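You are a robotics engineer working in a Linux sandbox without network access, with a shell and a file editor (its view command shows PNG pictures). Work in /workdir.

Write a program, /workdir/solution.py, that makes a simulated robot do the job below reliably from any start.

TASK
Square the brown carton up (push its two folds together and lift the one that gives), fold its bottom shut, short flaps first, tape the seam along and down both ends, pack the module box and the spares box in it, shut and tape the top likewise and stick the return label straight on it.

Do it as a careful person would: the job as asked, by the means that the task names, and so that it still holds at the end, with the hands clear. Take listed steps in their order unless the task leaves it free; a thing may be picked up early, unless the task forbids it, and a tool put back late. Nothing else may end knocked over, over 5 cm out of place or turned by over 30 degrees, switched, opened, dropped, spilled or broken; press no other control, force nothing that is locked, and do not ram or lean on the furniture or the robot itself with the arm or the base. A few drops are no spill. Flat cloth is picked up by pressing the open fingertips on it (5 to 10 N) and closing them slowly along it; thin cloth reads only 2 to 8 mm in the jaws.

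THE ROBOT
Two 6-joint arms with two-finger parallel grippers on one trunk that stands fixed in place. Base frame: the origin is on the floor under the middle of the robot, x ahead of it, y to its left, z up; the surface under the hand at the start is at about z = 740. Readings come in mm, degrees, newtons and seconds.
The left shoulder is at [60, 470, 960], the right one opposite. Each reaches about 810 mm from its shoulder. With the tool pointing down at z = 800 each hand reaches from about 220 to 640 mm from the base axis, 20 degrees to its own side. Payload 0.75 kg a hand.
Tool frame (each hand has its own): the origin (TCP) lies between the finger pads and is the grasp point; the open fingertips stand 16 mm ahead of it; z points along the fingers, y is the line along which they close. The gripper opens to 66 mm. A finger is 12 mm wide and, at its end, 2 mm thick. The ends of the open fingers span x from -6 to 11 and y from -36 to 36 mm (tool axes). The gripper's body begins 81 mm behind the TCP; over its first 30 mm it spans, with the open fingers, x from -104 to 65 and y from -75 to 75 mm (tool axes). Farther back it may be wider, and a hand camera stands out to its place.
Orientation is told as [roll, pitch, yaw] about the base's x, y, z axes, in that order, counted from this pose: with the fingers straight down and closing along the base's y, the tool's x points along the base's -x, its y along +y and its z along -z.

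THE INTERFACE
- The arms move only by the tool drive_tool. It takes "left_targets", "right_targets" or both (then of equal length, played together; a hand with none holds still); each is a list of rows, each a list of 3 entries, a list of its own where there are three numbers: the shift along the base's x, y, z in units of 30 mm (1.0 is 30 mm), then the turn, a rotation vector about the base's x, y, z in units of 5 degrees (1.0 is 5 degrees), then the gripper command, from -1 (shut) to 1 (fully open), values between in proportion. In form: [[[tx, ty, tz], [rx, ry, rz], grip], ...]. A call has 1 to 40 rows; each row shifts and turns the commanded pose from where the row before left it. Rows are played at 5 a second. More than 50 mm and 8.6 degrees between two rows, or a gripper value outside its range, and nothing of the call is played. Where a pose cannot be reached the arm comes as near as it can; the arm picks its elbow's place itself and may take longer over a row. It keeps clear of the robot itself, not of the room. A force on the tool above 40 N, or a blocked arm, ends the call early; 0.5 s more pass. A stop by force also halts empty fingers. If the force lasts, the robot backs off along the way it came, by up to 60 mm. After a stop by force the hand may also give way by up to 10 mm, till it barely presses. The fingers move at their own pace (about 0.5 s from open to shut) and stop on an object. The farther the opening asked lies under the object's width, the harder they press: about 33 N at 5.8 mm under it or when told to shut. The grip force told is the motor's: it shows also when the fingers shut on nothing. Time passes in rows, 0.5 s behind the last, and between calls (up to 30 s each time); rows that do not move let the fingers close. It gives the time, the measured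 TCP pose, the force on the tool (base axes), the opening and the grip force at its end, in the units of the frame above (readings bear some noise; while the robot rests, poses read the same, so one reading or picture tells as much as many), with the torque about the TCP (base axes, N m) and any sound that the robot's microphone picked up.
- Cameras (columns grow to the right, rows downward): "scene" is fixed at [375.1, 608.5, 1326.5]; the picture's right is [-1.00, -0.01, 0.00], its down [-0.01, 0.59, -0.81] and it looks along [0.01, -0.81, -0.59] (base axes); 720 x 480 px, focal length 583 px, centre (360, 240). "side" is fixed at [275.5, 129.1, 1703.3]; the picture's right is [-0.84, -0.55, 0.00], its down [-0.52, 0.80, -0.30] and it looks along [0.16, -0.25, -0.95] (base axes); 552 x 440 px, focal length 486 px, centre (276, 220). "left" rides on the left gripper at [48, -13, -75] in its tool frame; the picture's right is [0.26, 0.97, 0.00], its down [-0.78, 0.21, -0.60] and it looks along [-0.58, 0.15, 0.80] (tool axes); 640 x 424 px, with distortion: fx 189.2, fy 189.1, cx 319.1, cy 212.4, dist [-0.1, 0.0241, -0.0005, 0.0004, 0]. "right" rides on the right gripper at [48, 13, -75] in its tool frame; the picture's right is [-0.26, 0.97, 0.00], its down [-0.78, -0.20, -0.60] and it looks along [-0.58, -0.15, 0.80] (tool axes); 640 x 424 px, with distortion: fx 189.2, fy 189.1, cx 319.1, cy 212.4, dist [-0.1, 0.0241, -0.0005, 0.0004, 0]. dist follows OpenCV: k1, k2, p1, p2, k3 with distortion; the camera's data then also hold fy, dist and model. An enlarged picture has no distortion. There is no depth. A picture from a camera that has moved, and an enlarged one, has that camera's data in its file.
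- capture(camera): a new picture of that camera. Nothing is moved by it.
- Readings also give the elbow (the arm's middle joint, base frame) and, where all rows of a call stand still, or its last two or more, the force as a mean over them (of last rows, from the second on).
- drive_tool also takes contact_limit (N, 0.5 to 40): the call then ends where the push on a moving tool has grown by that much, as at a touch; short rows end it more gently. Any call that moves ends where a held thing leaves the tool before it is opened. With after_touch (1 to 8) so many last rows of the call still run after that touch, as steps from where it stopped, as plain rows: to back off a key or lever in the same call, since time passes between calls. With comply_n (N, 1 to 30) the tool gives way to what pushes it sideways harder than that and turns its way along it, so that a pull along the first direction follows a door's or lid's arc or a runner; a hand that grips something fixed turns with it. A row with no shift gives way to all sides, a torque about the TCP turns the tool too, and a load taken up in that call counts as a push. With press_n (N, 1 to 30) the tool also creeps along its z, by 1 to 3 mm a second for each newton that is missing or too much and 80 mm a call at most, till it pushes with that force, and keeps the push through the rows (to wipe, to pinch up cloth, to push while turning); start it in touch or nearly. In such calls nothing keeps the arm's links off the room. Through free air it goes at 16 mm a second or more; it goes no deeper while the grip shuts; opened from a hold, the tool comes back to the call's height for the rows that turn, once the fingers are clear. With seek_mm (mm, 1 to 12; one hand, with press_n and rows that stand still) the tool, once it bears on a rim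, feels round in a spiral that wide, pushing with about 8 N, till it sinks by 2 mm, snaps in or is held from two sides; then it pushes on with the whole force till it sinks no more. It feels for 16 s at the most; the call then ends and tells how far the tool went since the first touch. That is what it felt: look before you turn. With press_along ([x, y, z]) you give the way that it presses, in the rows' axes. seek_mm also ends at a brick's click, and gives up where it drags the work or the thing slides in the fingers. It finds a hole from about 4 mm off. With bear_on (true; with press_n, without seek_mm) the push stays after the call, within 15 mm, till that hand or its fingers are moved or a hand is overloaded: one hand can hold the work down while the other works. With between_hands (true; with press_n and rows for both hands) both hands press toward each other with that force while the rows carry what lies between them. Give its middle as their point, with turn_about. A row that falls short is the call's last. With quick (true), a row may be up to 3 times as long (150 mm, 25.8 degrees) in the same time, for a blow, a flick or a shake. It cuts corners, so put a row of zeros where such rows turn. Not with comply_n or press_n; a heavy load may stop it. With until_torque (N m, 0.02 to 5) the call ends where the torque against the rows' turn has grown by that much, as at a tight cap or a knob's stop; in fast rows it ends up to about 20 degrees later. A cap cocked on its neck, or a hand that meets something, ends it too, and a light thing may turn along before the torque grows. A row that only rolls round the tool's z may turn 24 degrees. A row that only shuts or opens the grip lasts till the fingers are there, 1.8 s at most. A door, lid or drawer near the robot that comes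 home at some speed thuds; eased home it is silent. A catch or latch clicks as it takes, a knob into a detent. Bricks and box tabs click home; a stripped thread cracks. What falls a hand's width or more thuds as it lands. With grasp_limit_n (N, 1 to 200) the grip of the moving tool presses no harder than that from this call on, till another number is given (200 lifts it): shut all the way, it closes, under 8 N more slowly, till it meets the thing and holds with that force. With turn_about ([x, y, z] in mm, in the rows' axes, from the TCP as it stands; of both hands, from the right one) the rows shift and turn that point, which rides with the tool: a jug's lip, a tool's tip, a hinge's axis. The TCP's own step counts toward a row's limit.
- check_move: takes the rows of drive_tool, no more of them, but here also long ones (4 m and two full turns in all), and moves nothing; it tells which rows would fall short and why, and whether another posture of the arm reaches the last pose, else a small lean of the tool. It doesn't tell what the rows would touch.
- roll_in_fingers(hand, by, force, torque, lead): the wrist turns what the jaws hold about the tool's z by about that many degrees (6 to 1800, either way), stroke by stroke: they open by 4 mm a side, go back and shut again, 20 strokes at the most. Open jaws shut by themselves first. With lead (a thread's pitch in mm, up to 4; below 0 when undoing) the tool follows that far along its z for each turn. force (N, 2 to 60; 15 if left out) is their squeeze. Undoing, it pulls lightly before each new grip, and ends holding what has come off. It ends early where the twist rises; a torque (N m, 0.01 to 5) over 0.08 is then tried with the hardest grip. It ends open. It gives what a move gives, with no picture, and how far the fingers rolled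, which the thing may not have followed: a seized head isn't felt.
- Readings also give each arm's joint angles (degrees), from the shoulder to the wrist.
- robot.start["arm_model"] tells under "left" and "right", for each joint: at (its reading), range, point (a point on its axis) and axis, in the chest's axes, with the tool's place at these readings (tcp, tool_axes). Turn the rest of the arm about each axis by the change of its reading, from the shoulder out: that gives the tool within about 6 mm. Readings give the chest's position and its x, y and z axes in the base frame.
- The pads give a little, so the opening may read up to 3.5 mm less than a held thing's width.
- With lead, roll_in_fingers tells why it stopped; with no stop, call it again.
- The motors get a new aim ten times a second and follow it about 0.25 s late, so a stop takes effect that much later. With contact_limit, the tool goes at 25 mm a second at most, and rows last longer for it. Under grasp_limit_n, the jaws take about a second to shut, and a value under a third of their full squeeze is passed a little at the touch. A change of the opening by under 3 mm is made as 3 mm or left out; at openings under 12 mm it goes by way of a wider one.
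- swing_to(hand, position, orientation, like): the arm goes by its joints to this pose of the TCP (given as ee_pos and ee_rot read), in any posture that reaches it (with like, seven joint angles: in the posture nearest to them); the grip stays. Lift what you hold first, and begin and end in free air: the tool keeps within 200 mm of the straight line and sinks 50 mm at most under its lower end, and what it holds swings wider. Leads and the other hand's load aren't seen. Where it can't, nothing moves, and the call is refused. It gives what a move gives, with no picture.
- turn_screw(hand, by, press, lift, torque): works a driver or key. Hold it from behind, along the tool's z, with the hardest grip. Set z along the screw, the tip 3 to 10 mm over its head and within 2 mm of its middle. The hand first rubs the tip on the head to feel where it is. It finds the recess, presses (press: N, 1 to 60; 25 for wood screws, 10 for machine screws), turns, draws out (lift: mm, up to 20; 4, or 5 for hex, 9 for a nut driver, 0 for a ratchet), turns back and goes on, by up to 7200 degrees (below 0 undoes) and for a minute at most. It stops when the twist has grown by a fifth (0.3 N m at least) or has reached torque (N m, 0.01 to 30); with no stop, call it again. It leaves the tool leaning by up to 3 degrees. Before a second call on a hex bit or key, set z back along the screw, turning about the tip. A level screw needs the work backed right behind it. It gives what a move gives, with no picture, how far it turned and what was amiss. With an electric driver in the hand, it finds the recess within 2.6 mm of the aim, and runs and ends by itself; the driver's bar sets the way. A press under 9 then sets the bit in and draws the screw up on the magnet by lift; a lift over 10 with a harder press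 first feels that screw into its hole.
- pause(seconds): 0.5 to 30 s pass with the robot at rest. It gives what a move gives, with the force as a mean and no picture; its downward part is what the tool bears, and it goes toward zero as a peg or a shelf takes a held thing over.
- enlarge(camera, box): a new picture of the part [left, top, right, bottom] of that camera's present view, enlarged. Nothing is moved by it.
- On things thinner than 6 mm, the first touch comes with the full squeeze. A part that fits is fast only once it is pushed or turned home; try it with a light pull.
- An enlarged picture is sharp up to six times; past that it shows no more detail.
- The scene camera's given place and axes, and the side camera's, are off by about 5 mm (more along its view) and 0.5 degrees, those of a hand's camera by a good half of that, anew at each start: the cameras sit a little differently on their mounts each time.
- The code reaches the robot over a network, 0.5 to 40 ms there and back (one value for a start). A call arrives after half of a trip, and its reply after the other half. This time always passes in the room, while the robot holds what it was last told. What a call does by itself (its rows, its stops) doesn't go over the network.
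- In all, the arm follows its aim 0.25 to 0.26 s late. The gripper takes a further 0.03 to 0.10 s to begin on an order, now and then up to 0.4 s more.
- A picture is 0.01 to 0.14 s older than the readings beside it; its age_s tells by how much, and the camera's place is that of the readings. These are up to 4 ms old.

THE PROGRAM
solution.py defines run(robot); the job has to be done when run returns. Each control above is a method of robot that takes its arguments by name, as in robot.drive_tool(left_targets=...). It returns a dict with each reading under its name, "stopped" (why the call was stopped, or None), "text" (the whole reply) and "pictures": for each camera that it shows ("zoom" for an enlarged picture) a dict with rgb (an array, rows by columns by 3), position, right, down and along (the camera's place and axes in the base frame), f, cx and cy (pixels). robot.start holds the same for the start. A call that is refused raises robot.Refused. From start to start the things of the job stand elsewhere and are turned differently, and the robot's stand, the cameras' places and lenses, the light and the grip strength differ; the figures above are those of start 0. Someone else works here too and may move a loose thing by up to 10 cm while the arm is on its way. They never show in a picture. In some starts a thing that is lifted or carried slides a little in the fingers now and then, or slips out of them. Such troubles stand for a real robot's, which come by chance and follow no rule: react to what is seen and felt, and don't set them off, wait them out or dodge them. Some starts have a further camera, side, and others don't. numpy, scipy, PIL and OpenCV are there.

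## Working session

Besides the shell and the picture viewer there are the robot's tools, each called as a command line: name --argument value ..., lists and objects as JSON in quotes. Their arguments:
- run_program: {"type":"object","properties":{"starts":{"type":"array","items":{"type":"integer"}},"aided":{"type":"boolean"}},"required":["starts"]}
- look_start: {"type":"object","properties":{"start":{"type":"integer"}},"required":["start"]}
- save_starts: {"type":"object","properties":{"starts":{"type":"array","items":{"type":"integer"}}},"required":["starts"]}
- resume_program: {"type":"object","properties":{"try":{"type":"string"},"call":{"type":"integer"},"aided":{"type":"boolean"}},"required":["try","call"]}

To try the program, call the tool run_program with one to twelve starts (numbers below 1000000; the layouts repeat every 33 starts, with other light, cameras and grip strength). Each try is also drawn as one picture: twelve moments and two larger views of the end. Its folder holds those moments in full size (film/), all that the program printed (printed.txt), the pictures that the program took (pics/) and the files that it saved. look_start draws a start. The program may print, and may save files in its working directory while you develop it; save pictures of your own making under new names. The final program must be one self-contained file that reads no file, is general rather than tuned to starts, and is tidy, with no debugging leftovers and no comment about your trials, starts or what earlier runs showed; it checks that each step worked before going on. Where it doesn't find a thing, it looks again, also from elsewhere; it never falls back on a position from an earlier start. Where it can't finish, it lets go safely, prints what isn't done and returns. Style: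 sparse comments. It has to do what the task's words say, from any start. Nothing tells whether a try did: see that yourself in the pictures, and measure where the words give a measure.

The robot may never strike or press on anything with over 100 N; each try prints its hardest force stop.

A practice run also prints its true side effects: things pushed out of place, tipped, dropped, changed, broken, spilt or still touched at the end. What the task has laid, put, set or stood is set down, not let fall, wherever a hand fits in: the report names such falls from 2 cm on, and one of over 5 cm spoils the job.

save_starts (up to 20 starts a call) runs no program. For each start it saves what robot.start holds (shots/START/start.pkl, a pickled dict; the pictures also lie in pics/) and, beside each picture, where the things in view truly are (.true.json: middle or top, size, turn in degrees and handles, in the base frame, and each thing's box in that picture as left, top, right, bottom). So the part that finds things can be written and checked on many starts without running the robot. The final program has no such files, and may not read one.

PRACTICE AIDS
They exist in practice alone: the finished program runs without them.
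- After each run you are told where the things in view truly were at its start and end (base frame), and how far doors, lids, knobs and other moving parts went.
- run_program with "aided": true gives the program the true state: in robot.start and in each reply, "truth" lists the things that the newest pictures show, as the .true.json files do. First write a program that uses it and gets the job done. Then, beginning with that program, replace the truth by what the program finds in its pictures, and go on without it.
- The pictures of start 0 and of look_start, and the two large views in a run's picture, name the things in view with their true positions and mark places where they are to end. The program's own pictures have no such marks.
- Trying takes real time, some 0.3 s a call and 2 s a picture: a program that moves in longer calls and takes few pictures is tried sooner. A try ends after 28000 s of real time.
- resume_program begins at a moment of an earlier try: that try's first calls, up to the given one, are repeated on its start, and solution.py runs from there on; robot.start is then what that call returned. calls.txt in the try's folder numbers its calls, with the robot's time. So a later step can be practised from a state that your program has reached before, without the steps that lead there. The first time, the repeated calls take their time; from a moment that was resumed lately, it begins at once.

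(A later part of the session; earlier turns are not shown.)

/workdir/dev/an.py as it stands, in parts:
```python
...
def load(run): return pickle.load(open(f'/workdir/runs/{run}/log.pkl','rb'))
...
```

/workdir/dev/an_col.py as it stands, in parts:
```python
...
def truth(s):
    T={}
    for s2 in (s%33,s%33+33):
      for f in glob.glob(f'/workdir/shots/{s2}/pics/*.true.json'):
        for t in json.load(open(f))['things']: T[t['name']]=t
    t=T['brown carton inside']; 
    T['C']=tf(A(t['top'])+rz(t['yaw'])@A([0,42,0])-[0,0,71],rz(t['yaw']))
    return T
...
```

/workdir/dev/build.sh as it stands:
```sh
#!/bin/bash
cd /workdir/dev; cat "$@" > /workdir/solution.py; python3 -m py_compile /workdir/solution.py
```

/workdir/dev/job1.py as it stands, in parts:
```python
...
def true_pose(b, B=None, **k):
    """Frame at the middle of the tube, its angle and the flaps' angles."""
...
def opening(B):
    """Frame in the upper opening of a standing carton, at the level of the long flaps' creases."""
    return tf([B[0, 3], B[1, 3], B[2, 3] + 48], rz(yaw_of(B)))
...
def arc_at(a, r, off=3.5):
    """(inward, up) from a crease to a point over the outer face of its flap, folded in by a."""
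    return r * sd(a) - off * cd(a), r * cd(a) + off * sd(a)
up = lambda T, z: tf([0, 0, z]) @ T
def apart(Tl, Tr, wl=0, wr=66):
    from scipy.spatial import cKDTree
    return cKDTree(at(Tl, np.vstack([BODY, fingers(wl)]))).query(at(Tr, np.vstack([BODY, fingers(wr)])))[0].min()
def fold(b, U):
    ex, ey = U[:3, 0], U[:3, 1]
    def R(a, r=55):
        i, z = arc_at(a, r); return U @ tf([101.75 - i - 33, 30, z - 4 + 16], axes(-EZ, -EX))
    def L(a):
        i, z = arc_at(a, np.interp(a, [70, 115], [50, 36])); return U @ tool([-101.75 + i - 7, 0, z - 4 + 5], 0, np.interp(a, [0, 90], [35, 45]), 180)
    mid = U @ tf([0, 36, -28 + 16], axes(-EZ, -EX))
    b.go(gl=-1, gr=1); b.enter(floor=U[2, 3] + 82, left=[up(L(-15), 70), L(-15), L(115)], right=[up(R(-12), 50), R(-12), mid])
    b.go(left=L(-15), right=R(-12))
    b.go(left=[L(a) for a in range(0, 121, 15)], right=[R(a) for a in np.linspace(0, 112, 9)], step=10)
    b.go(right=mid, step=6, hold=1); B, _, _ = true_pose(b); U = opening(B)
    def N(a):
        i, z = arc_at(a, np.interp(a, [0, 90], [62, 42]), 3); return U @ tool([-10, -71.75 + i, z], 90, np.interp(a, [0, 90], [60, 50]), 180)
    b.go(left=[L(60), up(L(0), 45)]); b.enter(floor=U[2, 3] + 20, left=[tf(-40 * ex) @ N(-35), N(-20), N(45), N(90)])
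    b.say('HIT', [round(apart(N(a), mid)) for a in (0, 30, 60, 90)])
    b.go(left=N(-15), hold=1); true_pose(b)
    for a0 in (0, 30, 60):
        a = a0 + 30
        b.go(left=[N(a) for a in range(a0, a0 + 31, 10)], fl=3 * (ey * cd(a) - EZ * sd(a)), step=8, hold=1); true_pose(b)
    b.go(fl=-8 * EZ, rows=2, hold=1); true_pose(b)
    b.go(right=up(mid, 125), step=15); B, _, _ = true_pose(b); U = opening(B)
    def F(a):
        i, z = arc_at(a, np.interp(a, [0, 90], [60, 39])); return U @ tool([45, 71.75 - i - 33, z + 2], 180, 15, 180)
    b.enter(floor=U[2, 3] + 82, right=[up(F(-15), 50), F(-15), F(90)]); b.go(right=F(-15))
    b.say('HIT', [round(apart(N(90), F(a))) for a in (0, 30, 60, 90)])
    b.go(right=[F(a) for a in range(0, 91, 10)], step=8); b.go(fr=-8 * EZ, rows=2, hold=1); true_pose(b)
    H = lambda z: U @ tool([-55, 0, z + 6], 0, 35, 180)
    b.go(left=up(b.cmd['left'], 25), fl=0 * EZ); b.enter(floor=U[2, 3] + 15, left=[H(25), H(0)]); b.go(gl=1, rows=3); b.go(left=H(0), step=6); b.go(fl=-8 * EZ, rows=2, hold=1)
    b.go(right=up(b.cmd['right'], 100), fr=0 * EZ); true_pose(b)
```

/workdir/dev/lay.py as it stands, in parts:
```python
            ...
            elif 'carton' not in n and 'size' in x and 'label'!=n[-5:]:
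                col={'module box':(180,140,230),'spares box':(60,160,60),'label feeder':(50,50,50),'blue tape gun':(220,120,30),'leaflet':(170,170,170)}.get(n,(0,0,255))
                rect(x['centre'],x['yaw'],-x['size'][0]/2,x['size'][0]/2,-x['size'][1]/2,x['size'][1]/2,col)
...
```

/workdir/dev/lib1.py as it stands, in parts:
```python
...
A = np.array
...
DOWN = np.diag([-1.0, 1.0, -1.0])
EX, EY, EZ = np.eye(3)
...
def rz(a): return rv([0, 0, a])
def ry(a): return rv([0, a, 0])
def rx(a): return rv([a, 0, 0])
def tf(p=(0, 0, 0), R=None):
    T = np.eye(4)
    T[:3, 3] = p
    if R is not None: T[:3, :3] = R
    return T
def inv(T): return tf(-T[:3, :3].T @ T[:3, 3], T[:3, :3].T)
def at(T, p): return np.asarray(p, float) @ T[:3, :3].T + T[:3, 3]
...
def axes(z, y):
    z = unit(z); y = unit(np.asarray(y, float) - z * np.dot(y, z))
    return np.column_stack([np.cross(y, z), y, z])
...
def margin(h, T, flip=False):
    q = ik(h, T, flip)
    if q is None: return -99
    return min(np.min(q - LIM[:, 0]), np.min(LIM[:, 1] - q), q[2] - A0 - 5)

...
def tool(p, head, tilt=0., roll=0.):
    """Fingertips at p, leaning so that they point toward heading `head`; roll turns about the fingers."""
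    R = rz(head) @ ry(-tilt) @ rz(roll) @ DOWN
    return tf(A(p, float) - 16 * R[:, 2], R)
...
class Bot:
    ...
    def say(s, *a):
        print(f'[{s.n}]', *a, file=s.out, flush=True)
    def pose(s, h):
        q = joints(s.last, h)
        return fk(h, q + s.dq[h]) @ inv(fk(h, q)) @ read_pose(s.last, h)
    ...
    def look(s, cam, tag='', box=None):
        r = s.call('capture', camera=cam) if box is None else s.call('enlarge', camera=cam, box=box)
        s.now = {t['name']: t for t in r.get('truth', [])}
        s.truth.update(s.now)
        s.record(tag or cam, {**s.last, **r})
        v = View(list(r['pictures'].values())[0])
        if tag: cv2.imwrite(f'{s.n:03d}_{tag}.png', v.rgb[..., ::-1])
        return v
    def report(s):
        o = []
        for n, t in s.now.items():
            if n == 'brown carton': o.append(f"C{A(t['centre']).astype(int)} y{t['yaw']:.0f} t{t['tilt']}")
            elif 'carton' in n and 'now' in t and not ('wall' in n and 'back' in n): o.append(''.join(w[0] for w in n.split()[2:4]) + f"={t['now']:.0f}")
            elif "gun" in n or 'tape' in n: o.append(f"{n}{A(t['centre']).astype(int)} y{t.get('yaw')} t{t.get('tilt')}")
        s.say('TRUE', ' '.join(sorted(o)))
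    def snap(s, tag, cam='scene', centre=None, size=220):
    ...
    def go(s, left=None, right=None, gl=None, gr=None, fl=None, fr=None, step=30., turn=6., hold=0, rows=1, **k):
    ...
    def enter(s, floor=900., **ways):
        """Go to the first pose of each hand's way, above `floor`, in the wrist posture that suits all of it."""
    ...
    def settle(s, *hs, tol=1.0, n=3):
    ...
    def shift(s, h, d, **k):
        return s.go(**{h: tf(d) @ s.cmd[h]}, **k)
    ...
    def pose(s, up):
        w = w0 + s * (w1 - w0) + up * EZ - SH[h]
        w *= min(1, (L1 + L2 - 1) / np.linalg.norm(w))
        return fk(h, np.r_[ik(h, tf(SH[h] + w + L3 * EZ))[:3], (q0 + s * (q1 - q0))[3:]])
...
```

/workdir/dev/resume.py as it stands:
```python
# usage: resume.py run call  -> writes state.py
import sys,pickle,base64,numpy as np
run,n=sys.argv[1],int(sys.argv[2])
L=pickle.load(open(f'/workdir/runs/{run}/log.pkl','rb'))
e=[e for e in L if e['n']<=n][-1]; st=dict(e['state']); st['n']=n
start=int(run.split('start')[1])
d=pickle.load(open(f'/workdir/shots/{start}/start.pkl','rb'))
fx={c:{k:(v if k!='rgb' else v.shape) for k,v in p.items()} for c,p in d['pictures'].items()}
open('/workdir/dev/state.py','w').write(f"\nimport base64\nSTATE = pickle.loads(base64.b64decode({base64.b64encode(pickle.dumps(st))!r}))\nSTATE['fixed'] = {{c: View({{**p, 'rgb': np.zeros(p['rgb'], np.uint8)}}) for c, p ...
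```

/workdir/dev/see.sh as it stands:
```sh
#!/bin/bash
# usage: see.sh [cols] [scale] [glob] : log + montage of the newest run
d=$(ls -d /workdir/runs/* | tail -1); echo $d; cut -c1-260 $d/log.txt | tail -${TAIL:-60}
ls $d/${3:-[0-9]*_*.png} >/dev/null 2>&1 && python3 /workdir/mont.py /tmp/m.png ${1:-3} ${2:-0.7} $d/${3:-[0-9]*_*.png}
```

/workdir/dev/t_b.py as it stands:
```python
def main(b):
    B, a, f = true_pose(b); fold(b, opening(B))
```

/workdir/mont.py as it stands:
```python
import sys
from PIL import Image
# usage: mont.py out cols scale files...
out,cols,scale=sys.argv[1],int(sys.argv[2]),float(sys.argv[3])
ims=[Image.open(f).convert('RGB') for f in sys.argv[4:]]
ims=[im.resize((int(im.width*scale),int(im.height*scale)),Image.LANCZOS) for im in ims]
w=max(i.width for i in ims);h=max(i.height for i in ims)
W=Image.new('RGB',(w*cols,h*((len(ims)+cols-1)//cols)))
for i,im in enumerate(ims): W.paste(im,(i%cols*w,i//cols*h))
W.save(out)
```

```bash
cd /workdir/dev; python3 - <<'E'
s=open('job1.py').read()
i=s.index('def fold(b, U):')
s=s[:i]+'''def fold(b, U):
    ex, ey = U[:3, 0], U[:3, 1]
    def R(a, r=55):
        i, z = arc_at(a, r); return U @ tf([101.75 - i - 33, 30, z - 4 + 16], axes(-EZ, -EX))
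    def L(a):
        i, z = arc_at(a, np.interp(a, [60, 105], [55, 38])); return U @ tool([-101.75 + i - 2, -5, z - 4], 0, np.interp(a, [0, 90], [35, 42]), 90)
    mid = U @ tf([0, 33, -30 + 16], axes(-EZ, -EX))
    b.go(gl=-1, gr=1); b.enter(floor=U[2, 3] + 82, left=[up(L(-15), 70), L(-15), L(105)], right=[up(R(-12), 50), R(-12), mid])
    b.say('HIT', [round(apart(L(a), T)) for a, T in ((60, R(60)), (105, R(105)), (105, mid))])
    b.go(left=L(-15), right=R(-12)); b.go(left=L(0), right=R(0), step=8)
    b.go(left=L(15), right=R(15), fl=4 * ex, fr=-4 * ex, step=5)
    b.go(left=[L(a) for a in range(30, 106, 15)], right=[R(a) for a in np.linspace(30, 108, 6)], fl=-5 * EZ, fr=-4 * EZ, step=10)
    b.go(right=mid, step=6, hold=1); B, _, _ = true_pose(b); U = opening(B)
    def N(a, back=0): return U @ tf([0, -71.75, 0], rx(-a)) @ tool([-70, 0, 45], 0, 55, 180) @ tf([0, 0, -back])
    b.go(left=[L(60), up(L(0), 45)], fl=0 * EZ, fr=-7 * EZ); b.enter(floor=U[2, 3] + 20, left=[N(0, 60), N(0), N(25), N(50)])
    b.say('HIT', [round(apart(N(a), mid, 30)) for a in (0, 25, 50)])
    b.go(gl=0.1, rows=2); b.go(left=N(0), step=15, hold=1); b.go(gl=-1, rows=4); true_pose(b)
    b.go(left=[N(a) for a in range(5, 56, 5)], hold=1); true_pose(b)
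    b.go(right=up(mid, 125), fr=0 * EZ, step=15); B, _, _ = true_pose(b); U = opening(B)
    def F(a):
        i, z = arc_at(a, np.interp(a, [30, 90], [58, 42])); return U @ tool([45, 71.75 - i - 33, z + 1], 180, 15, 180)
    b.enter(floor=U[2, 3] + 82, right=[up(F(-15), 50), F(-15), F(90)]); b.go(right=F(-15))
    b.say('HIT', [round(apart(N(55), F(a))) for a in (0, 30, 60, 90)])
    b.go(right=F(0), step=8); b.go(right=F(15), fl=4 * ey, fr=-5 * ey, step=5, hold=1); true_pose(b)
    b.go(right=[F(a) for a in range(30, 91, 10)], fl=0 * ey, fr=-8 * EZ, step=8, hold=1); true_pose(b)
'''
open('job1.py','w').write(s)
E
python3 resume.py 044_start28 49; ./build.sh lib1.py state.py geo.py job1.py t_b.py; python3 dry.py 044_start28 49
```

```text
[51] swing left 39 [45. 19. 76. 27. 62. 38.]
[51] swing right 34 [39. 19. 71.  0. 90. 40.]
[52] HIT [12, 17, 11]
[59] swing left 32 [  47.    8.  109. -113.  -37.  -90.]
[62] HIT [42, 32, 26]
[70] swing right 38 [ 36.  22.  68.  12.  82. 125.]
[72] HIT [112, 104, 101, 96]
dry ok
```

resume_program --try "044_start28" --call 49 --aided true

```text
start 28: the program ran to its end; ended at 129 s after 27 calls; force stops 0; side effects: rc carton back bottom is still touched; rc carton front bottom is still touched; picture: runs/055_start28/film.png
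truly, at the start (base frame, mm): brown carton middle [359.0, -160.0, 742.0], turned -90.0 degrees; module box middle [288.0, 29.0, 755.0], turned 1.0 degrees; brown carton inside top [317.0, -160.0, 813.0], turned -90.0 degrees; spares box middle [296.0, 159.0, 756.0], turned -97.0 degrees; return label middle [446.0, 105.0, 815.0], turned -68.0 degrees; label feeder middle [477.0, 117.0, 777.0], turned -68.0 degrees; brown carton back wall middle [358.0, -300.0, 751.0], turned to 178.0 degrees (shut 90.0, open 0.0); brown carton left wall middle [359.0, -130.0, 748.0], turned to 2.0 degrees (shut 90.0, open 0.0); brown carton back bottom flap middle [274.0, -300.0, 751.0], turned to 0.0 degrees (shut 90.0, open 0.0); brown carton back top flap middle [442.0, -301.0, 751.0], turned to 0.0 degrees (shut 90.0, open 0.0); brown carton right wall middle [358.0, -330.0, 744.0], turned to 2.0 degrees (shut 90.0, open 0.0); brown carton front bottom flap middle [275.0, -160.0, 742.0], turned to 0.0 degrees (shut 90.0, open 0.0); brown carton left bottom flap middle [279.0, -130.0, 748.0], turned to 0.0 degrees (shut 90.0, open 0.0); power socket middle [325.0, 310.0, 749.0], turned 3.0 degrees; guide pin middle [390.0, 310.0, 753.0], turned -87.0 degrees; brown carton front top flap middle [443.0, -161.0, 742.0], turned to 0.0 degrees (shut 90.0, open 0.0)
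truly, at the end (base frame, mm): brown carton middle [306.0, -91.0, 859.0], turned -91.0 degrees; module box middle [283.0, 40.0, 755.0], turned 1.0 degrees; brown carton inside top [378.0, -93.0, 901.0], turned -91.0 degrees; spares box middle [296.0, 159.0, 756.0], turned -97.0 degrees; return label middle [446.0, 105.0, 815.0], turned -68.0 degrees; brown carton left bottom flap middle [379.0, -27.0, 904.0], turned to 88.1 degrees (shut 90.0, open 0.0); brown carton right bottom flap middle [377.0, -160.0, 905.0], turned to 87.5 degrees (shut 90.0, open 0.0); brown carton back bottom flap middle [425.0, -95.0, 933.0], turned to 44.0 degrees (shut 90.0, open 0.0); brown carton front bottom flap middle [338.0, -92.0, 923.0], turned to 63.3 degrees (shut 90.0, open 0.0); brown carton left wall middle [381.0, 8.0, 859.0], turned to 89.2 degrees (shut 90.0, open 0.0); brown carton right wall middle [376.0, -195.0, 859.0], turned to 89.2 degrees (shut 90.0, open 0.0); brown carton back wall middle [450.0, -96.0, 859.0], turned to 90.8 degrees (shut 90.0, open 0.0); brown carton left top flap middle [381.0, 8.0, 779.0], turned to 0.2 degrees (shut 90.0, open 0.0); brown carton right top flap middle [375.0, -195.0, 779.0], turned to -0.0 degrees (shut 90.0, open 0.0); brown carton front top flap middle [307.0, -91.0, 775.0], turned to 1.6 degrees (shut 90.0, open 0.0); brown carton back top flap middle [451.0, -96.0, 775.0], turned to -1.2 degrees (shut 90.0, open 0.0)
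truly, parts that move: brown carton back wall turns from 90 (shut) to 0 (open) degrees: 178 at the start, 88.5 to 178 on the way, 90.8 at the end; brown carton left wall turns from 90 (shut) to 0 (open) degrees: 2 at the start, 2 to 91.5 on the way, 89.2 at the end; brown carton back bottom flap turns from 90 (shut) to 0 (open) degrees: 0 at the start, -0.3 to 44 on the way, 44 at the end; brown carton back top flap turns from 90 (shut) to 0 (open) degrees: 0 at the start, -1.8 to 0.7 on the way, -1.2 at the end; brown carton right wall turns from 90 (shut) to 0 (open) degrees: 2 at the start, 2 to 91.5 on the way, 89.2 at the end; brown carton front bottom flap turns from 90 (shut) to 0 (open) degrees: 0 at the start, 0 to 63.3 on the way, 63.3 at the end; brown carton left bottom flap turns from 90 (shut) to 0 (open) degrees: 0 at the start, 0 to 107.2 on the way, 88.1 at the end; brown carton front top flap turns from 90 (shut) to 0 (open) degrees: 0 at the start, 0 to 2.9 on the way, 1.6 at the end
```

```bash
cd /workdir/dev; ./see.sh 4 0.55 | grep -v "\] B "| tail -34 | cut -c1-150
```

```text
[50] TRUE C[310 -89 859] y-90 t90 bb=0 bt=0 fb=0 lb=0 lw=83 rb=-0 rt=-0 rw=83
[51] l [329 202 980] e[-1 2 -0] 0d F[ 3 -2 -2] w0.0 | r [ 453 -101 1007] e[ 2 2 -0] 1d F[6 6 3] w66.0
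[51] swing left 39 [45. 19. 76. 27. 62. 38.]
[51] swing right 34 [39. 19. 71.  0. 90. 40.]
[52] l [ 377  24 1026] e[0 1 0] 0d F[-8 7 -4] w0.0 | r [ 412 -177 1003] e[ 0 4 -3] 1d F[12 10 3] w66.0
[52] HIT [12, 17, 11]
[53] l [375 24 956] e[-2 1 1] 1d F[-0 -0 5] w0.0 | r [ 411 -178 958] e[-1 3 2] 1d F[0 1 4] w66.0
[54] l [378 10 959] e[1 1 1] 0d F[-8 9 -2] w0.0 | r [ 412 -169 959] e[1 1 1] 1d F[-10 -8 -4] w66.0
[55] l [377 -5 960] e[ 0 -0 3] 0d F[-8 13 -0] w0.0 | r [ 413 -153 959] e[1 2 2] 1d F[ -8 -12 -3] w66.0
[56] l [371 -33 894] e[-6 -2 -2] 1d F[ 1 -4 6] w0.0 | r [ 409 -109 891] e[-2 4 2] 0d F[2 2 6] w65.8
[57] r [418 -97 878] e[3 1 1] 1d F[-10 -12  3] w66.0
[58] TRUE C[310 -96 859] y-88 t90 bb=-0 bt=0 fb=0 ft=1 lb=107 lt=0 lw=90 rb=115 rt=-0 rw=90
[59] l [373 12 998] e[ 1 -1 -5] 0d F[ 2 -3 -6] w0.0 | r [418 -96 878] e[4 1 1] 1d F[-2 -5 7] w65.5
[59] swing left 34 [  49.    7.  111. -112.  -34.  -89.]
[60] l [ 483  47 1041] e[ 0 0 -7] 1d F[ 8 -11 -1] w0.0
[61] l [306 23 982] e[ 0 1 -4] 2d F[ 7 -8 -3] w0.0
[61] HIT [45, 37, 32]
[62] l [306 25 982] e[ 0 2 -5] 2d F[ 5 -8 -4] w36.0
[63] l [309 -25 952] e[ 2 1 -0] 2d F[-4 8 2] w36.0
[64] l [309 -27 952] e[ 2 -1 -0] 1d F[-2 5 1] w2.5
[65] TRUE C[310 -94 859] y-88 t90 bb=-0 bt=1 fb=2 ft=1 lb=107 lt=0 lw=89 rb=115 rt=-0 rw=89
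[66] l [344 -25 934] e[-0 0 1] 1d F[-10  8  2] w2.5
[67] TRUE C[310 -95 861] y-88 t91 bb=1 bt=-0 fb=52 ft=1 lb=107 lt=0 lw=90 rb=116 rt=-0 rw=90
[68] r [ 415 -94 1002] e[0 3 0] 1d F[-11 -13 -7] w66.0
[69] TRUE C[311 -96 862] y-88 t91 bb=1 bt=-1 fb=52 ft=1 lb=87 lt=0 lw=90 rb=87 rw=90
[69] swing right 37 [ 36.  24.  64.  13.  84. 123.]
[70] r [ 443 -133 1010] e[ 1 2 -5] 1d F[15 12 4] w66.0
[71] r [ 443 -133 965] e[ 1 2 -0] 1d F[5 3 4] w66.0
[71] HIT [112, 104, 101, 96]
[72] r [ 428 -133 965] e[ 1 4 -3] 1d F[13 10 2] w66.0
[73] r [ 413 -138 964] e[ 1 -1 -3] 2d F[14 5 0] w66.0 | l [346 -25 934] e[ 2 -1 1] 0d F[-13  9  2] w2.5
[74] TRUE C[308 -95 862] y-90 t91 bb=10 bt=-0 fb=54 ft=1 lb=87 lt=0 lw=90 rb=87 rt=-0 rw=90
[75] r [ 390 -136 937] e[ 8 3 24] 3d F[ 1 -2 36] w66.0 | l [349 -23 925] e[ 5 2 -8] 4d F[ 2 -1 -0] w3.5
[76] TRUE C[306 -91 859] y-91 t90 bb=44 bt=-1 fb=63 ft=2 lb=88 lt=0 lw=89 rb=88 rt=-0 rw=89
```

```bash
cd /workdir/dev; python3 - <<'E'
s=open('job1.py').read()
i=s.index("    b.go(right=up(mid, 125), fr=0 * EZ, step=15); B, _, _ = true_pose(b); U = opening(B)\n")
s=s[:i]+'''    b.go(right=up(mid, 125), fr=0 * EZ, step=15)
def fold2(b):
    B, _, _ = true_pose(b); B[2, 3] = 859; U = opening(B); ex, ey = U[:3, 0], U[:3, 1]
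    def F(a):
        i, z = arc_at(a, np.interp(a, [30, 90], [58, 42])); return U @ tool([45, 71.75 - i + np.interp(a, [0, 30], [7, 2]), z], 180, 20, 180)
    b.go(gr=-1); b.enter(floor=U[2, 3] + 82, right=[up(F(-15), 50), F(-15), F(90)]); b.go(right=F(-15))
    b.go(right=F(0), step=8); b.go(right=F(15), fl=4 * ey, fr=-5 * ey, step=5)
    b.go(right=[F(a) for a in range(30, 91, 10)], fl=0 * ey, fr=-10 * EZ, step=8, hold=1); true_pose(b)
    def H(a):
        i, z = arc_at(a, np.interp(a, [30, 90], [58, 38.5])); return U @ tool([-55, -71.75 + i + 33, z + 2], 0, 40, 180)
    b.go(left=U @ tf([0, -71.75, 0], rx(-25)) @ tool([-70, 0, 45], 0, 55, 180)); b.go(gl=1, rows=3)
    b.go(left=H(20)); true_pose(b)
    b.go(left=[H(a) for a in range(30, 91, 10)], fl=-14 * EZ, step=8, hold=1); true_pose(b)
    b.go(right=up(b.cmd['right'], 100), fr=0 * EZ); true_pose(b)
'''
open('job1.py','w').write(s)
E
printf 'def main(b):\n    fold2(b)\n' > t_b.py; python3 resume.py 055_start28 69; ./build.sh lib1.py state.py geo.py job1.py t_b.py; python3 dry.py 055_start28 69
```

```text
[71] swing right 36 [ 32.  30.  56.  17.  85. 119.]
dry ok
```

resume_program --try "055_start28" --call 69 --aided true

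```text
start 28: the program ran to its end; ended at 140 s after 16 calls; force stops 0; side effects: rc carton back bottom is still touched; rc carton front bottom is still touched; picture: runs/056_start28/film.png
truly, at the start (base frame, mm): brown carton middle [359.0, -160.0, 742.0], turned -90.0 degrees; module box middle [288.0, 29.0, 755.0], turned 1.0 degrees; brown carton inside top [317.0, -160.0, 813.0], turned -90.0 degrees; spares box middle [296.0, 159.0, 756.0], turned -97.0 degrees; return label middle [446.0, 105.0, 815.0], turned -68.0 degrees; label feeder middle [477.0, 117.0, 777.0], turned -68.0 degrees; brown carton back wall middle [358.0, -300.0, 751.0], turned to 178.0 degrees (shut 90.0, open 0.0); brown carton left wall middle [359.0, -130.0, 748.0], turned to 2.0 degrees (shut 90.0, open 0.0); brown carton back bottom flap middle [274.0, -300.0, 751.0], turned to 0.0 degrees (shut 90.0, open 0.0); brown carton back top flap middle [442.0, -301.0, 751.0], turned to 0.0 degrees (shut 90.0, open 0.0); brown carton right wall middle [358.0, -330.0, 744.0], turned to 2.0 degrees (shut 90.0, open 0.0); brown carton front bottom flap middle [275.0, -160.0, 742.0], turned to 0.0 degrees (shut 90.0, open 0.0); brown carton left bottom flap middle [279.0, -130.0, 748.0], turned to 0.0 degrees (shut 90.0, open 0.0); power socket middle [325.0, 310.0, 749.0], turned 3.0 degrees; guide pin middle [390.0, 310.0, 753.0], turned -87.0 degrees; brown carton front top flap middle [443.0, -161.0, 742.0], turned to 0.0 degrees (shut 90.0, open 0.0)
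truly, at the end (base frame, mm): brown carton middle [315.0, -92.0, 859.0], turned -91.0 degrees; module box middle [283.0, 40.0, 755.0], turned 1.0 degrees; brown carton inside top [386.0, -93.0, 901.0], turned -91.0 degrees; spares box middle [296.0, 159.0, 756.0], turned -97.0 degrees; return label middle [446.0, 105.0, 815.0], turned -68.0 degrees; brown carton left bottom flap middle [387.0, -27.0, 903.0], turned to 90.0 degrees (shut 90.0, open 0.0); brown carton front bottom flap middle [350.0, -93.0, 911.0], turned to 83.5 degrees (shut 90.0, open 0.0); brown carton left wall middle [388.0, 8.0, 859.0], turned to 89.7 degrees (shut 90.0, open 0.0); brown carton back bottom flap middle [423.0, -94.0, 907.0], turned to 90.3 degrees (shut 90.0, open 0.0); brown carton right bottom flap middle [386.0, -160.0, 903.0], turned to 90.0 degrees (shut 90.0, open 0.0); brown carton back wall middle [458.0, -95.0, 859.0], turned to 90.3 degrees (shut 90.0, open 0.0); brown carton left top flap middle [388.0, 8.0, 779.0], turned to 0.2 degrees (shut 90.0, open 0.0); brown carton front top flap middle [314.0, -92.0, 775.0], turned to -0.5 degrees (shut 90.0, open 0.0); brown carton right wall middle [385.0, -195.0, 859.0], turned to 89.7 degrees (shut 90.0, open 0.0); brown carton right top flap middle [385.0, -195.0, 779.0], turned to -0.0 degrees (shut 90.0, open 0.0); label feeder middle [477.0, 117.0, 777.0], turned -68.0 degrees
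truly, parts that move: brown carton back wall turns from 90 (shut) to 0 (open) degrees: 178 at the start, 88.5 to 178 on the way, 90.3 at the end; brown carton left wall turns from 90 (shut) to 0 (open) degrees: 2 at the start, 2 to 91.5 on the way, 89.7 at the end; brown carton back bottom flap turns from 90 (shut) to 0 (open) degrees: 0 at the start, -0.3 to 90.4 on the way, 90.3 at the end; brown carton back top flap turns from 90 (shut) to 0 (open) degrees: 0 at the start, -1.8 to 4.1 on the way, 4.1 at the end; brown carton right wall turns from 90 (shut) to 0 (open) degrees: 2 at the start, 2 to 91.5 on the way, 89.7 at the end; brown carton front bottom flap turns from 90 (shut) to 0 (open) degrees: 0 at the start, 0 to 83.5 on the way, 83.5 at the end; brown carton left bottom flap turns from 90 (shut) to 0 (open) degrees: 0 at the start, 0 to 107.2 on the way, 90 at the end; brown carton front top flap turns from 90 (shut) to 0 (open) degrees: 0 at the start, -0.5 to 2.9 on the way, -0.5 at the end
```

```bash
cd /workdir/dev; ./see.sh 4 0.55 | grep -v "\] B "| tail -34 | cut -c1-150
```

```text
/workdir/runs/056_start28
[70] TRUE C[311 -96 862] y-88 t91 bb=1 bt=-1 fb=52 ft=1 lb=87 lt=0 lw=90 rb=87 rw=90
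[71] r [ 416 -94 1003] e[1 4 1] 1d F[-8 -8 -4] w0.0
[71] swing right 36 [ 32.  30.  56.  17.  85. 119.]
[72] r [ 483 -133 1007] e[ 2 1 -5] 1d F[18 11 4] w0.0
[73] r [ 484 -133 961] e[ 2 1 -1] 1d F[8 7 4] w0.0
[74] r [ 469 -133 960] e[ 2 2 -5] 1d F[16 10 1] w0.0
[75] r [ 450 -138 959] e[ 0 -3 -5] 2d F[18 6 2] w0.0 | l [346 -26 933] e[ 2 -1 0] 1d F[-10  7  2] w2.5
[76] r [ 414 -137 911] e[-2 -0 0] 1d F[ 1 -1 18] w0.0 | l [350 -24 933] e[ 6 1 -0] 1d F[-2 1 1] w3.0
[77] TRUE C[313 -93 859] y-91 t90 bb=90 bt=3 fb=52 ft=1 lb=90 lt=0 lw=90 rb=90 rt=-0 rw=90
[78] l [334 -24 947] e[ 7 1 -1] 1d F[ 11 -10  0] w3.0
[79] l [334 -24 946] e[ 7 1 -1] 1d F[-1 1 -0] w65.8
[80] l [359 -38 965] e[1 1 0] 2d F[-5 8 -2] w65.8
[81] TRUE C[314 -92 859] y-91 t90 bb=90 bt=3 fb=25 ft=0 lb=90 lt=0 lw=90 rb=90 rt=-0 rw=90
[82] l [377 -38 911] e[-3 -0 -2] 3d F[ 4 -8 19] w65.5
[83] TRUE C[315 -92 859] y-91 t90 bb=90 bt=4 fb=83 ft=-0 lb=90 lt=0 lw=90 rb=90 rt=-0 rw=90
[84] r [ 417 -135 1007] e[ 1 2 -4] 1d F[ 2 1 -6] w0.0
[85] TRUE C[315 -92 859] y-91 t90 bb=90 bt=4 fb=84 ft=-0 lb=90 lt=0 lw=90 rb=90 rt=-0 rw=90
```

```bash
cd /workdir/runs; ls 02[0-6]_start28/*.png | grep -v film | head -40; python3 /workdir/mont.py /tmp/m.png 3 0.8 $(ls 02[3-6]_start28/0*.png | head -9)
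```

```text
020_start28/026_a.png
020_start28/028_a.png
020_start28/030_a.png
020_start28/032_a.png
021_start28/026_a.png
021_start28/029_a.png
021_start28/031_a.png
021_start28/033_a.png
021_start28/035_a.png
021_start28/037_a.png
021_start28/039_a.png
021_start28/041_a.png
022_start28/004_g.png
022_start28/008_g.png
022_start28/012_g.png
022_start28/016_g.png
022_start28/020_g.png
022_start28/024_g.png
023_start28/009_g.png
023_start28/011_g.png
023_start28/013_g.png
023_start28/015_g.png
023_start28/017_g.png
023_start28/018_g.png
024_start28/012_g.png
024_start28/015_g.png
024_start28/016_g.png
025_start28/025_g.png
025_start28/027_g.png
025_start28/029_g.png
025_start28/031_g.png
025_start28/033_g.png
025_start28/035_g.png
025_start28/037_g.png
026_start28/024_g.png
026_start28/026_g.png
026_start28/028_g.png
026_start28/030_g.png
026_start28/032_g.png
```

View /tmp/m.png

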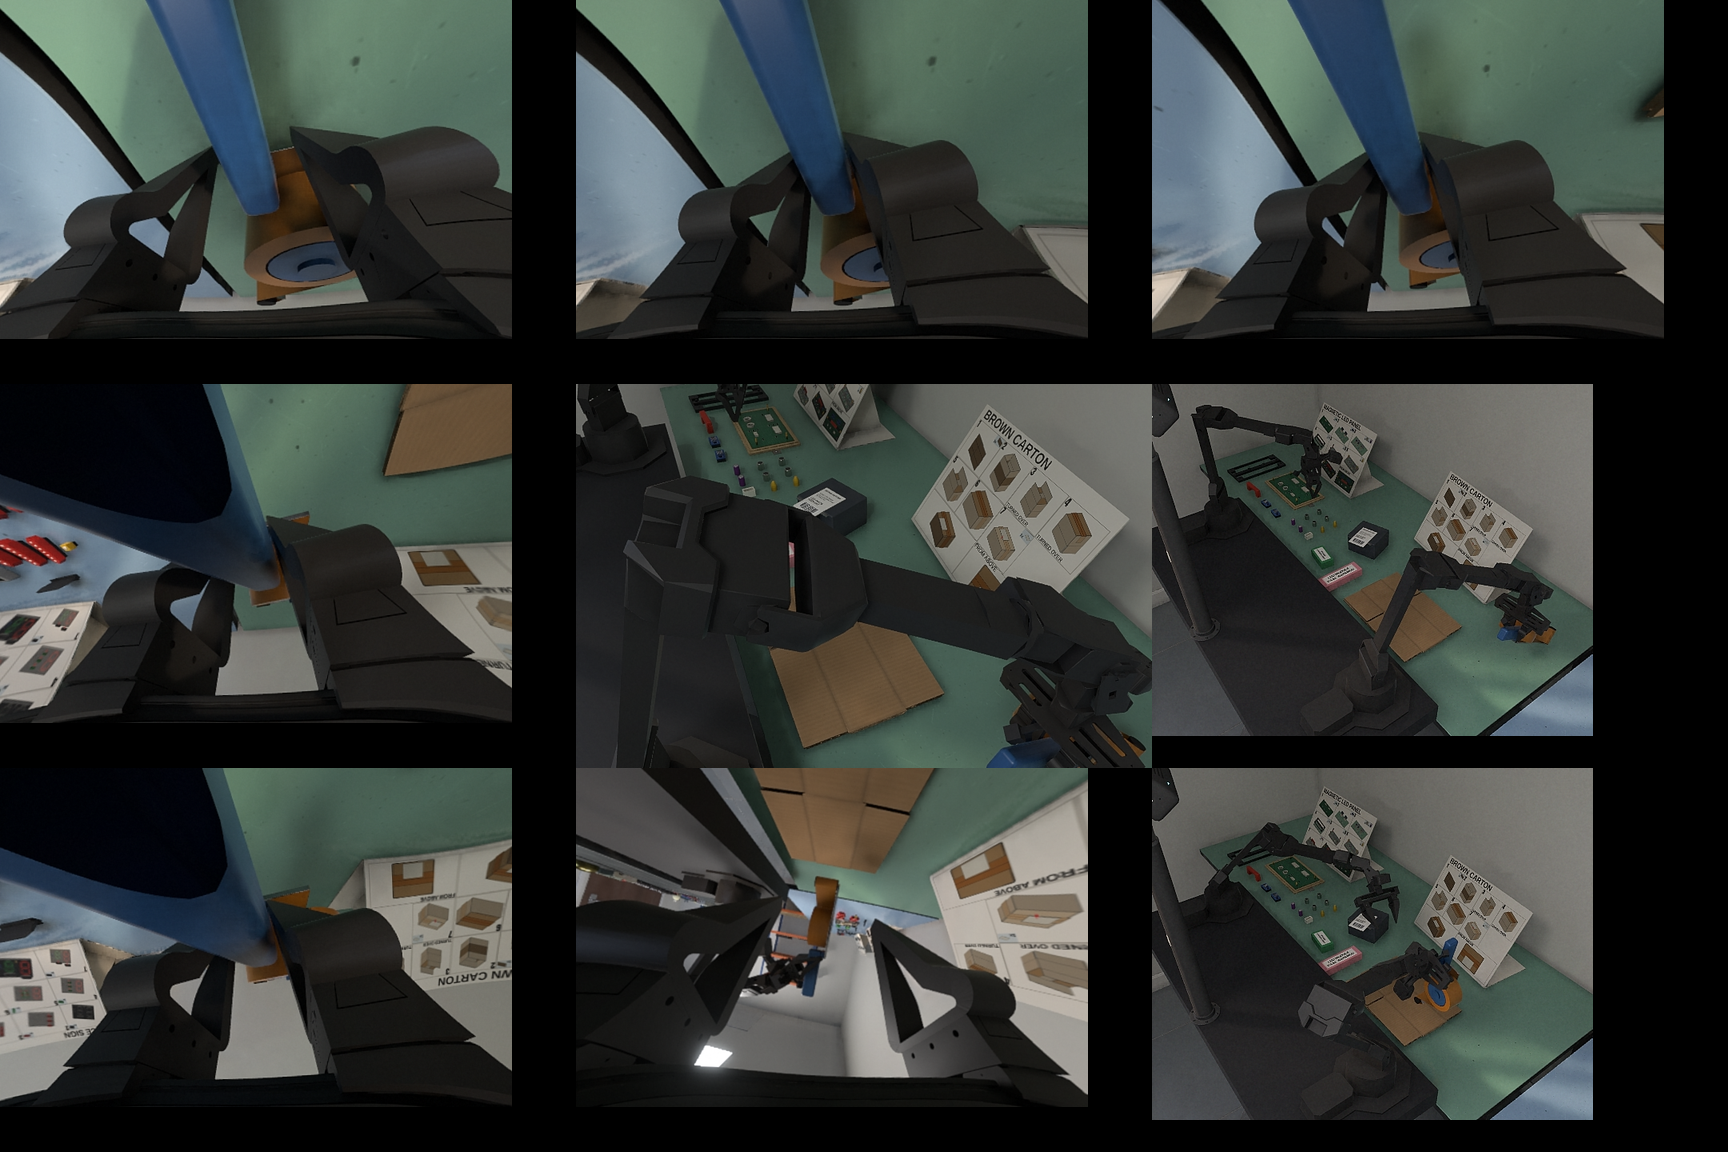

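```bash
cd /workdir/runs; python3 /workdir/mont.py /tmp/m.png 3 0.7 022_start28/004_g.png 022_start28/008_g.png 022_start28/012_g.png 022_start28/016_g.png 025_start28/025_g.png 025_start28/031_g.png; cat /workdir/shots/28/pics/*side*.true.json | python3 -c "
import json,sys
for t in json.load(sys.stdin)['things']:
    if 'carton' not in t['name']: print(t)" | cut -c1-300 | head -8; grep -h gun /workdir/shots/*/pics/*.true.json | head -0; python3 - <<'E'
import json,glob
for f in sorted(glob.glob('/workdir/shots/28/pics/*.true.json')):
    for t in json.load(open(f))['things']:
        if 'gun' in t['name'] or 'tape' in t['name']: print(f,t)
E
```

```text
{'name': 'module box', 'centre': [288.0, 29.0, 755.0], 'size': [160.0, 52.0, 30.0], 'yaw': 1.0, 'tilt': 0, 'foot_top_z': [740.0, 770.0], 'box': [207, 222, 262, 259]}
{'name': 'spares box', 'centre': [296.0, 159.0, 756.0], 'size': [95.0, 50.0, 32.0], 'yaw': -97.0, 'tilt': 0, 'foot_top_z': [740.0, 772.0], 'box': [199, 201, 228, 232]}
{'name': 'return label', 'centre': [446.0, 105.0, 815.0], 'size': [64.0, 100.0, 0.0], 'yaw': -68.0, 'tilt': 0, 'foot_top_z': [814.0, 816.0], 'box': [246, 179, 271, 201]}
{'name': 'label feeder', 'centre': [477.0, 117.0, 777.0], 'size': [120.0, 118.0, 75.0], 'yaw': -68.0, 'tilt': 0, 'foot_top_z': [740.0, 815.0], 'box': [245, 171, 283, 209]}
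{'name': 'power socket', 'centre': [325.0, 310.0, 749.0], 'size': [28.0, 16.0, 18.0], 'yaw': 3.0, 'tilt': 0, 'foot_top_z': [740.0, 758.0], 'box': [191, 185, 202, 195]}
{'name': 'guide pin', 'centre': [390.0, 310.0, 753.0], 'size': [15.0, 15.0, 26.0], 'yaw': -87.0, 'tilt': 0, 'foot_top_z': [740.0, 766.0], 'box': [211, 178, 216, 186]}
```

View /tmp/m.png

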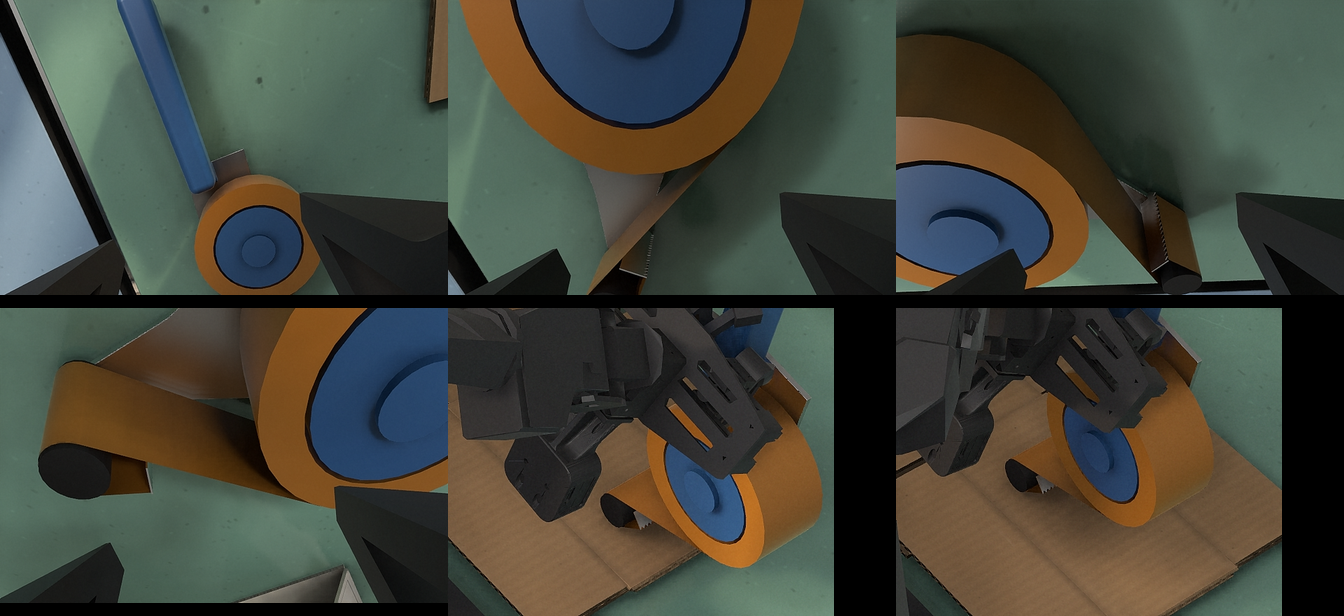

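```bash
cd /workdir/dev; cat > gun0.py <<'E'

ROLLER = A([141.5, -51, 0])
def gun_pose(p, head, lean):
    R = rz(head) @ ry(-lean) @ np.column_stack([-EZ, -EX, np.cross(-EZ, -EX)])
    return tf(A(p, float) - R @ ROLLER, R)
def gun_in_hand(b):
    t = b.truth['blue tape gun']; Ti = inv(b.pose('right'))
    c, h = at(Ti, t['centre']), at(Ti, t['handles'][0])
    a = np.degrees(np.arctan2(c[2] - h[2], -(c[0] - h[0])))
    G = tf(c, ry(a) @ DOWN)
    b.say('in hand', round(a, 1), at(inv(G), [0, 0, 0]).round(0), 'handle miss', (at(G, [-93, -16, 0]) - h).round(1))
    return G
GRIP = tf([-44, -16, -3], ry(-33) @ DOWN)
def pick_gun(b, G):
    T = G @ GRIP
    b.enter(floor=1000, right=[up(T, 120), T]); b.go(right=tf([-10, 0, 45]) @ T, gr=0.5)
    b.settle('right')
    b.go(right=T, step=10, hold=1); b.settle('right')
    b.go(gr=-1, hold=4)
    b.load['right'] = (4.5, at(inv(T) @ G, [30, 0, 0]))
    b.shift('right', [0, 0, 150], step=15, hold=2)
    b.look('right'); b.report()
    return gun_in_hand(b)
E
cat > t_g.py <<'E'
def main(b):
    B, _, _ = true_pose(b); U = opening(B)
    H = inv(GRIP)
    for lean in range(-60, 61, 10):
        o = []
        for X, z in ((116, -50), (0, 14), (-116, -50)):
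            T = U @ gun_pose([X, 0, z], 180, lean) @ inv(H)
            o.append([round(margin('right', T, f)) for f in (False, True)])
        print(lean, o)
    b.memo['H'] = pick_gun(b, tf([513, -564, 769], rz(6)))
E
python3 resume.py 056_start28 85; ./build.sh lib1.py state.py geo.py job1.py gun0.py t_g.py; python3 dry.py 056_start28 85
```

```text
-60 [[28, 10], [-99, -99], [-99, -99]]
-50 [[36, 15], [-99, -99], [-99, -99]]
-40 [[42, 21], [6, 3], [-99, -99]]
-30 [[49, 28], [33, 12], [-99, -99]]
-20 [[57, 36], [42, 21], [-99, -99]]
-10 [[63, 45], [51, 30], [31, 24]]
0 [[54, 54], [60, 39], [43, 36]]
10 [[46, 46], [71, 50], [51, 46]]
20 [[38, 38], [62, 56], [58, 56]]
30 [[30, 22], [51, 51], [62, 35]]
40 [[11, 24], [42, 27], [54, 5]]
50 [[19, 19], [33, 17], [46, 17]]
60 [[17, 17], [4, 26], [29, 40]]
[86] swing right 29 [ -23.    8.  123. -141.  -25.  119.]
         ~~~~~~~~^^^
  File "<string>", line 261, in run
  File "<string>", line 513, in main
  File "<string>", line 503, in pick_gun
  File "<string>", line 487, in gun_in_hand
KeyError: 'blue tape gun'
```

```bash
cd /workdir/dev; cat > t_g.py <<'E'
def main(b):
    B, _, _ = true_pose(b); U = opening(B); ex = U[:3, 0]
    b.go(right=tf([0, -150, 30]) @ b.cmd['right'])
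    try: H = b.memo['H'] = pick_gun(b, tf([513, -564, 769], rz(6)))
    except KeyError: H = inv(GRIP)
    T = lambda X, z, lean: U @ gun_pose([X, 0, z], 180, lean) @ inv(H)
    def see():
        b.snap('s', 'scene', centre=at(U, [100, 0, -20]), size=110); b.look('left', 'l')
        b.say('roller', at(inv(U) @ b.pose('right') @ H, ROLLER).round(1), [n for n in b.now if 'carton' not in n])
    b.enter(floor=950, right=[T(170, 20, 25), T(116, -55, 25), T(116, 14, 25), T(0, 14, 0)])
    b.go(right=T(135, -55, 25)); b.settle('right'); see()
    b.go(right=T(115, -55, 25), step=5, hold=1); see()
    b.go(fr=-6 * ex, fl=6 * ex - 14 * EZ, rows=4, hold=1); see()
    b.go(right=T(115, -25, 25), step=5, hold=1); see()
    b.go(right=T(115, 0, 25), step=5, hold=1); see()
E
./build.sh lib1.py state.py geo.py job1.py gun0.py t_g.py; python3 dry.py 056_start28 85
```

```text
[87] swing right 29 [ -23.    8.  123. -141.  -25.  119.]
[94] swing right 20 [  19.  -36.  137.  -11.   19. -139.]
         ~~~~~~~~^^^
  File "<string>", line 261, in run
  File "<string>", line 514, in main
  File "<string>", line 206, in go
ValueError: LIMIT right [ 400. -335.  997.] [ 26. -30. 144. -57.  12. -89.] [ 29. -26. 147. -90.  13. -54.]
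```

resume_program --try "056_start28" --call 85 --aided true

```text
start 28: the program crashed; ended at 177 s after 15 calls; force stops 0; side effects: rc carton back bottom is still touched; rc carton front bottom is still touched; rc gun is still touched; picture: runs/057_start28/film.png
truly, at the start (base frame, mm): brown carton middle [359.0, -160.0, 742.0], turned -90.0 degrees; module box middle [288.0, 29.0, 755.0], turned 1.0 degrees; brown carton inside top [317.0, -160.0, 813.0], turned -90.0 degrees; spares box middle [296.0, 159.0, 756.0], turned -97.0 degrees; return label middle [446.0, 105.0, 815.0], turned -68.0 degrees; label feeder middle [477.0, 117.0, 777.0], turned -68.0 degrees; brown carton back wall middle [358.0, -300.0, 751.0], turned to 178.0 degrees (shut 90.0, open 0.0); brown carton left wall middle [359.0, -130.0, 748.0], turned to 2.0 degrees (shut 90.0, open 0.0); brown carton back bottom flap middle [274.0, -300.0, 751.0], turned to 0.0 degrees (shut 90.0, open 0.0); brown carton back top flap middle [442.0, -301.0, 751.0], turned to 0.0 degrees (shut 90.0, open 0.0); brown carton right wall middle [358.0, -330.0, 744.0], turned to 2.0 degrees (shut 90.0, open 0.0); brown carton front bottom flap middle [275.0, -160.0, 742.0], turned to 0.0 degrees (shut 90.0, open 0.0); brown carton left bottom flap middle [279.0, -130.0, 748.0], turned to 0.0 degrees (shut 90.0, open 0.0); power socket middle [325.0, 310.0, 749.0], turned 3.0 degrees; guide pin middle [390.0, 310.0, 753.0], turned -87.0 degrees; brown carton front top flap middle [443.0, -161.0, 742.0], turned to 0.0 degrees (shut 90.0, open 0.0)
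truly, at the end (base frame, mm): brown carton middle [314.0, -92.0, 859.0], turned -91.0 degrees; module box middle [283.0, 40.0, 755.0], turned 1.0 degrees; brown carton inside top [386.0, -93.0, 901.0], turned -91.0 degrees; spares box middle [296.0, 159.0, 756.0], turned -97.0 degrees; return label middle [446.0, 105.0, 815.0], turned -68.0 degrees; brown carton left bottom flap middle [387.0, -27.0, 903.0], turned to 90.0 degrees (shut 90.0, open 0.0); blue tape gun middle [480.0, -489.0, 1040.0], turned 51.0 degrees; brown carton front bottom flap middle [350.0, -92.0, 910.0], turned to 85.6 degrees (shut 90.0, open 0.0); brown carton left wall middle [387.0, 9.0, 859.0], turned to 89.3 degrees (shut 90.0, open 0.0); brown carton back bottom flap middle [423.0, -94.0, 907.0], turned to 90.3 degrees (shut 90.0, open 0.0); brown carton back wall middle [458.0, -95.0, 859.0], turned to 90.7 degrees (shut 90.0, open 0.0); brown carton right bottom flap middle [386.0, -159.0, 903.0], turned to 90.0 degrees (shut 90.0, open 0.0); brown carton left top flap middle [387.0, 8.0, 779.0], turned to 0.2 degrees (shut 90.0, open 0.0); brown carton front top flap middle [314.0, -92.0, 775.0], turned to -0.2 degrees (shut 90.0, open 0.0); brown carton right wall middle [385.0, -195.0, 859.0], turned to 89.3 degrees (shut 90.0, open 0.0); brown carton right top flap middle [385.0, -195.0, 779.0], turned to -0.0 degrees (shut 90.0, open 0.0)
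truly, parts that move: brown carton back wall turns from 90 (shut) to 0 (open) degrees: 178 at the start, 90.1 to 178 on the way, 90.7 at the end; brown carton left wall turns from 90 (shut) to 0 (open) degrees: 2 at the start, 2 to 89.9 on the way, 89.3 at the end; brown carton back bottom flap turns from 90 (shut) to 0 (open) degrees: 0 at the start, 0 to 90.4 on the way, 90.3 at the end; brown carton back top flap turns from 90 (shut) to 0 (open) degrees: 0 at the start, -0.7 to 4.1 on the way, 3.7 at the end; brown carton right wall turns from 90 (shut) to 0 (open) degrees: 2 at the start, 2 to 89.9 on the way, 89.3 at the end; brown carton front bottom flap turns from 90 (shut) to 0 (open) degrees: 0 at the start, 0 to 85.6 on the way, 85.6 at the end; brown carton left bottom flap turns from 90 (shut) to 0 (open) degrees: 0 at the start, 0 to 90 on the way, 90 at the end; brown carton front top flap turns from 90 (shut) to 0 (open) degrees: 0 at the start, -0.5 to 0.8 on the way, -0.2 at the end
Traceback (most recent call last):
  File "solution.py", line 261, in run
    try: main(b)
         ~~~~^^^
  File "solution.py", line 513, in main
    b.enter(floor=950, right=[T(170, 20, 25), T(116, -55, 25), T(116, 14, 25), T(0, 14, 0)])
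    ~~~~~~~^^^^^^^^^^^^^^^^^^^^^^^^^^^^^^^^^^^^^^^^^^^^^^^^^^^^^^^^^^^^^^^^^^^^^^^^^^^^^^^^^
  File "solution.py", line 243, in enter
    s.go(**paths)
    ~~~~^^^^^^^^^
  File "solution.py", line 206, in go
    if min((q - LIM[:, 0]).min(), (LIM[:, 1] - q).min()) < 1 or np.abs(q - s.q[h]).max() > 35: raise ValueError(f'LIMIT {h} {tip(T).round()} {s.q[h].round()} {q.round()}')
                                                                                               ^^^^^^^^^^^^^^^^^^^^^^^^^^^^^^^^^^^^^^^^^^^^^^^^^^^^^^^^^^^^^^^^^^^^^^^^^^^^
ValueError: LIMIT right [ 412. -395. 1071.] [ -7. -22. 134. -68.   0. -35.] [  13.  -34.  134.   -3.   22. -142.]
```

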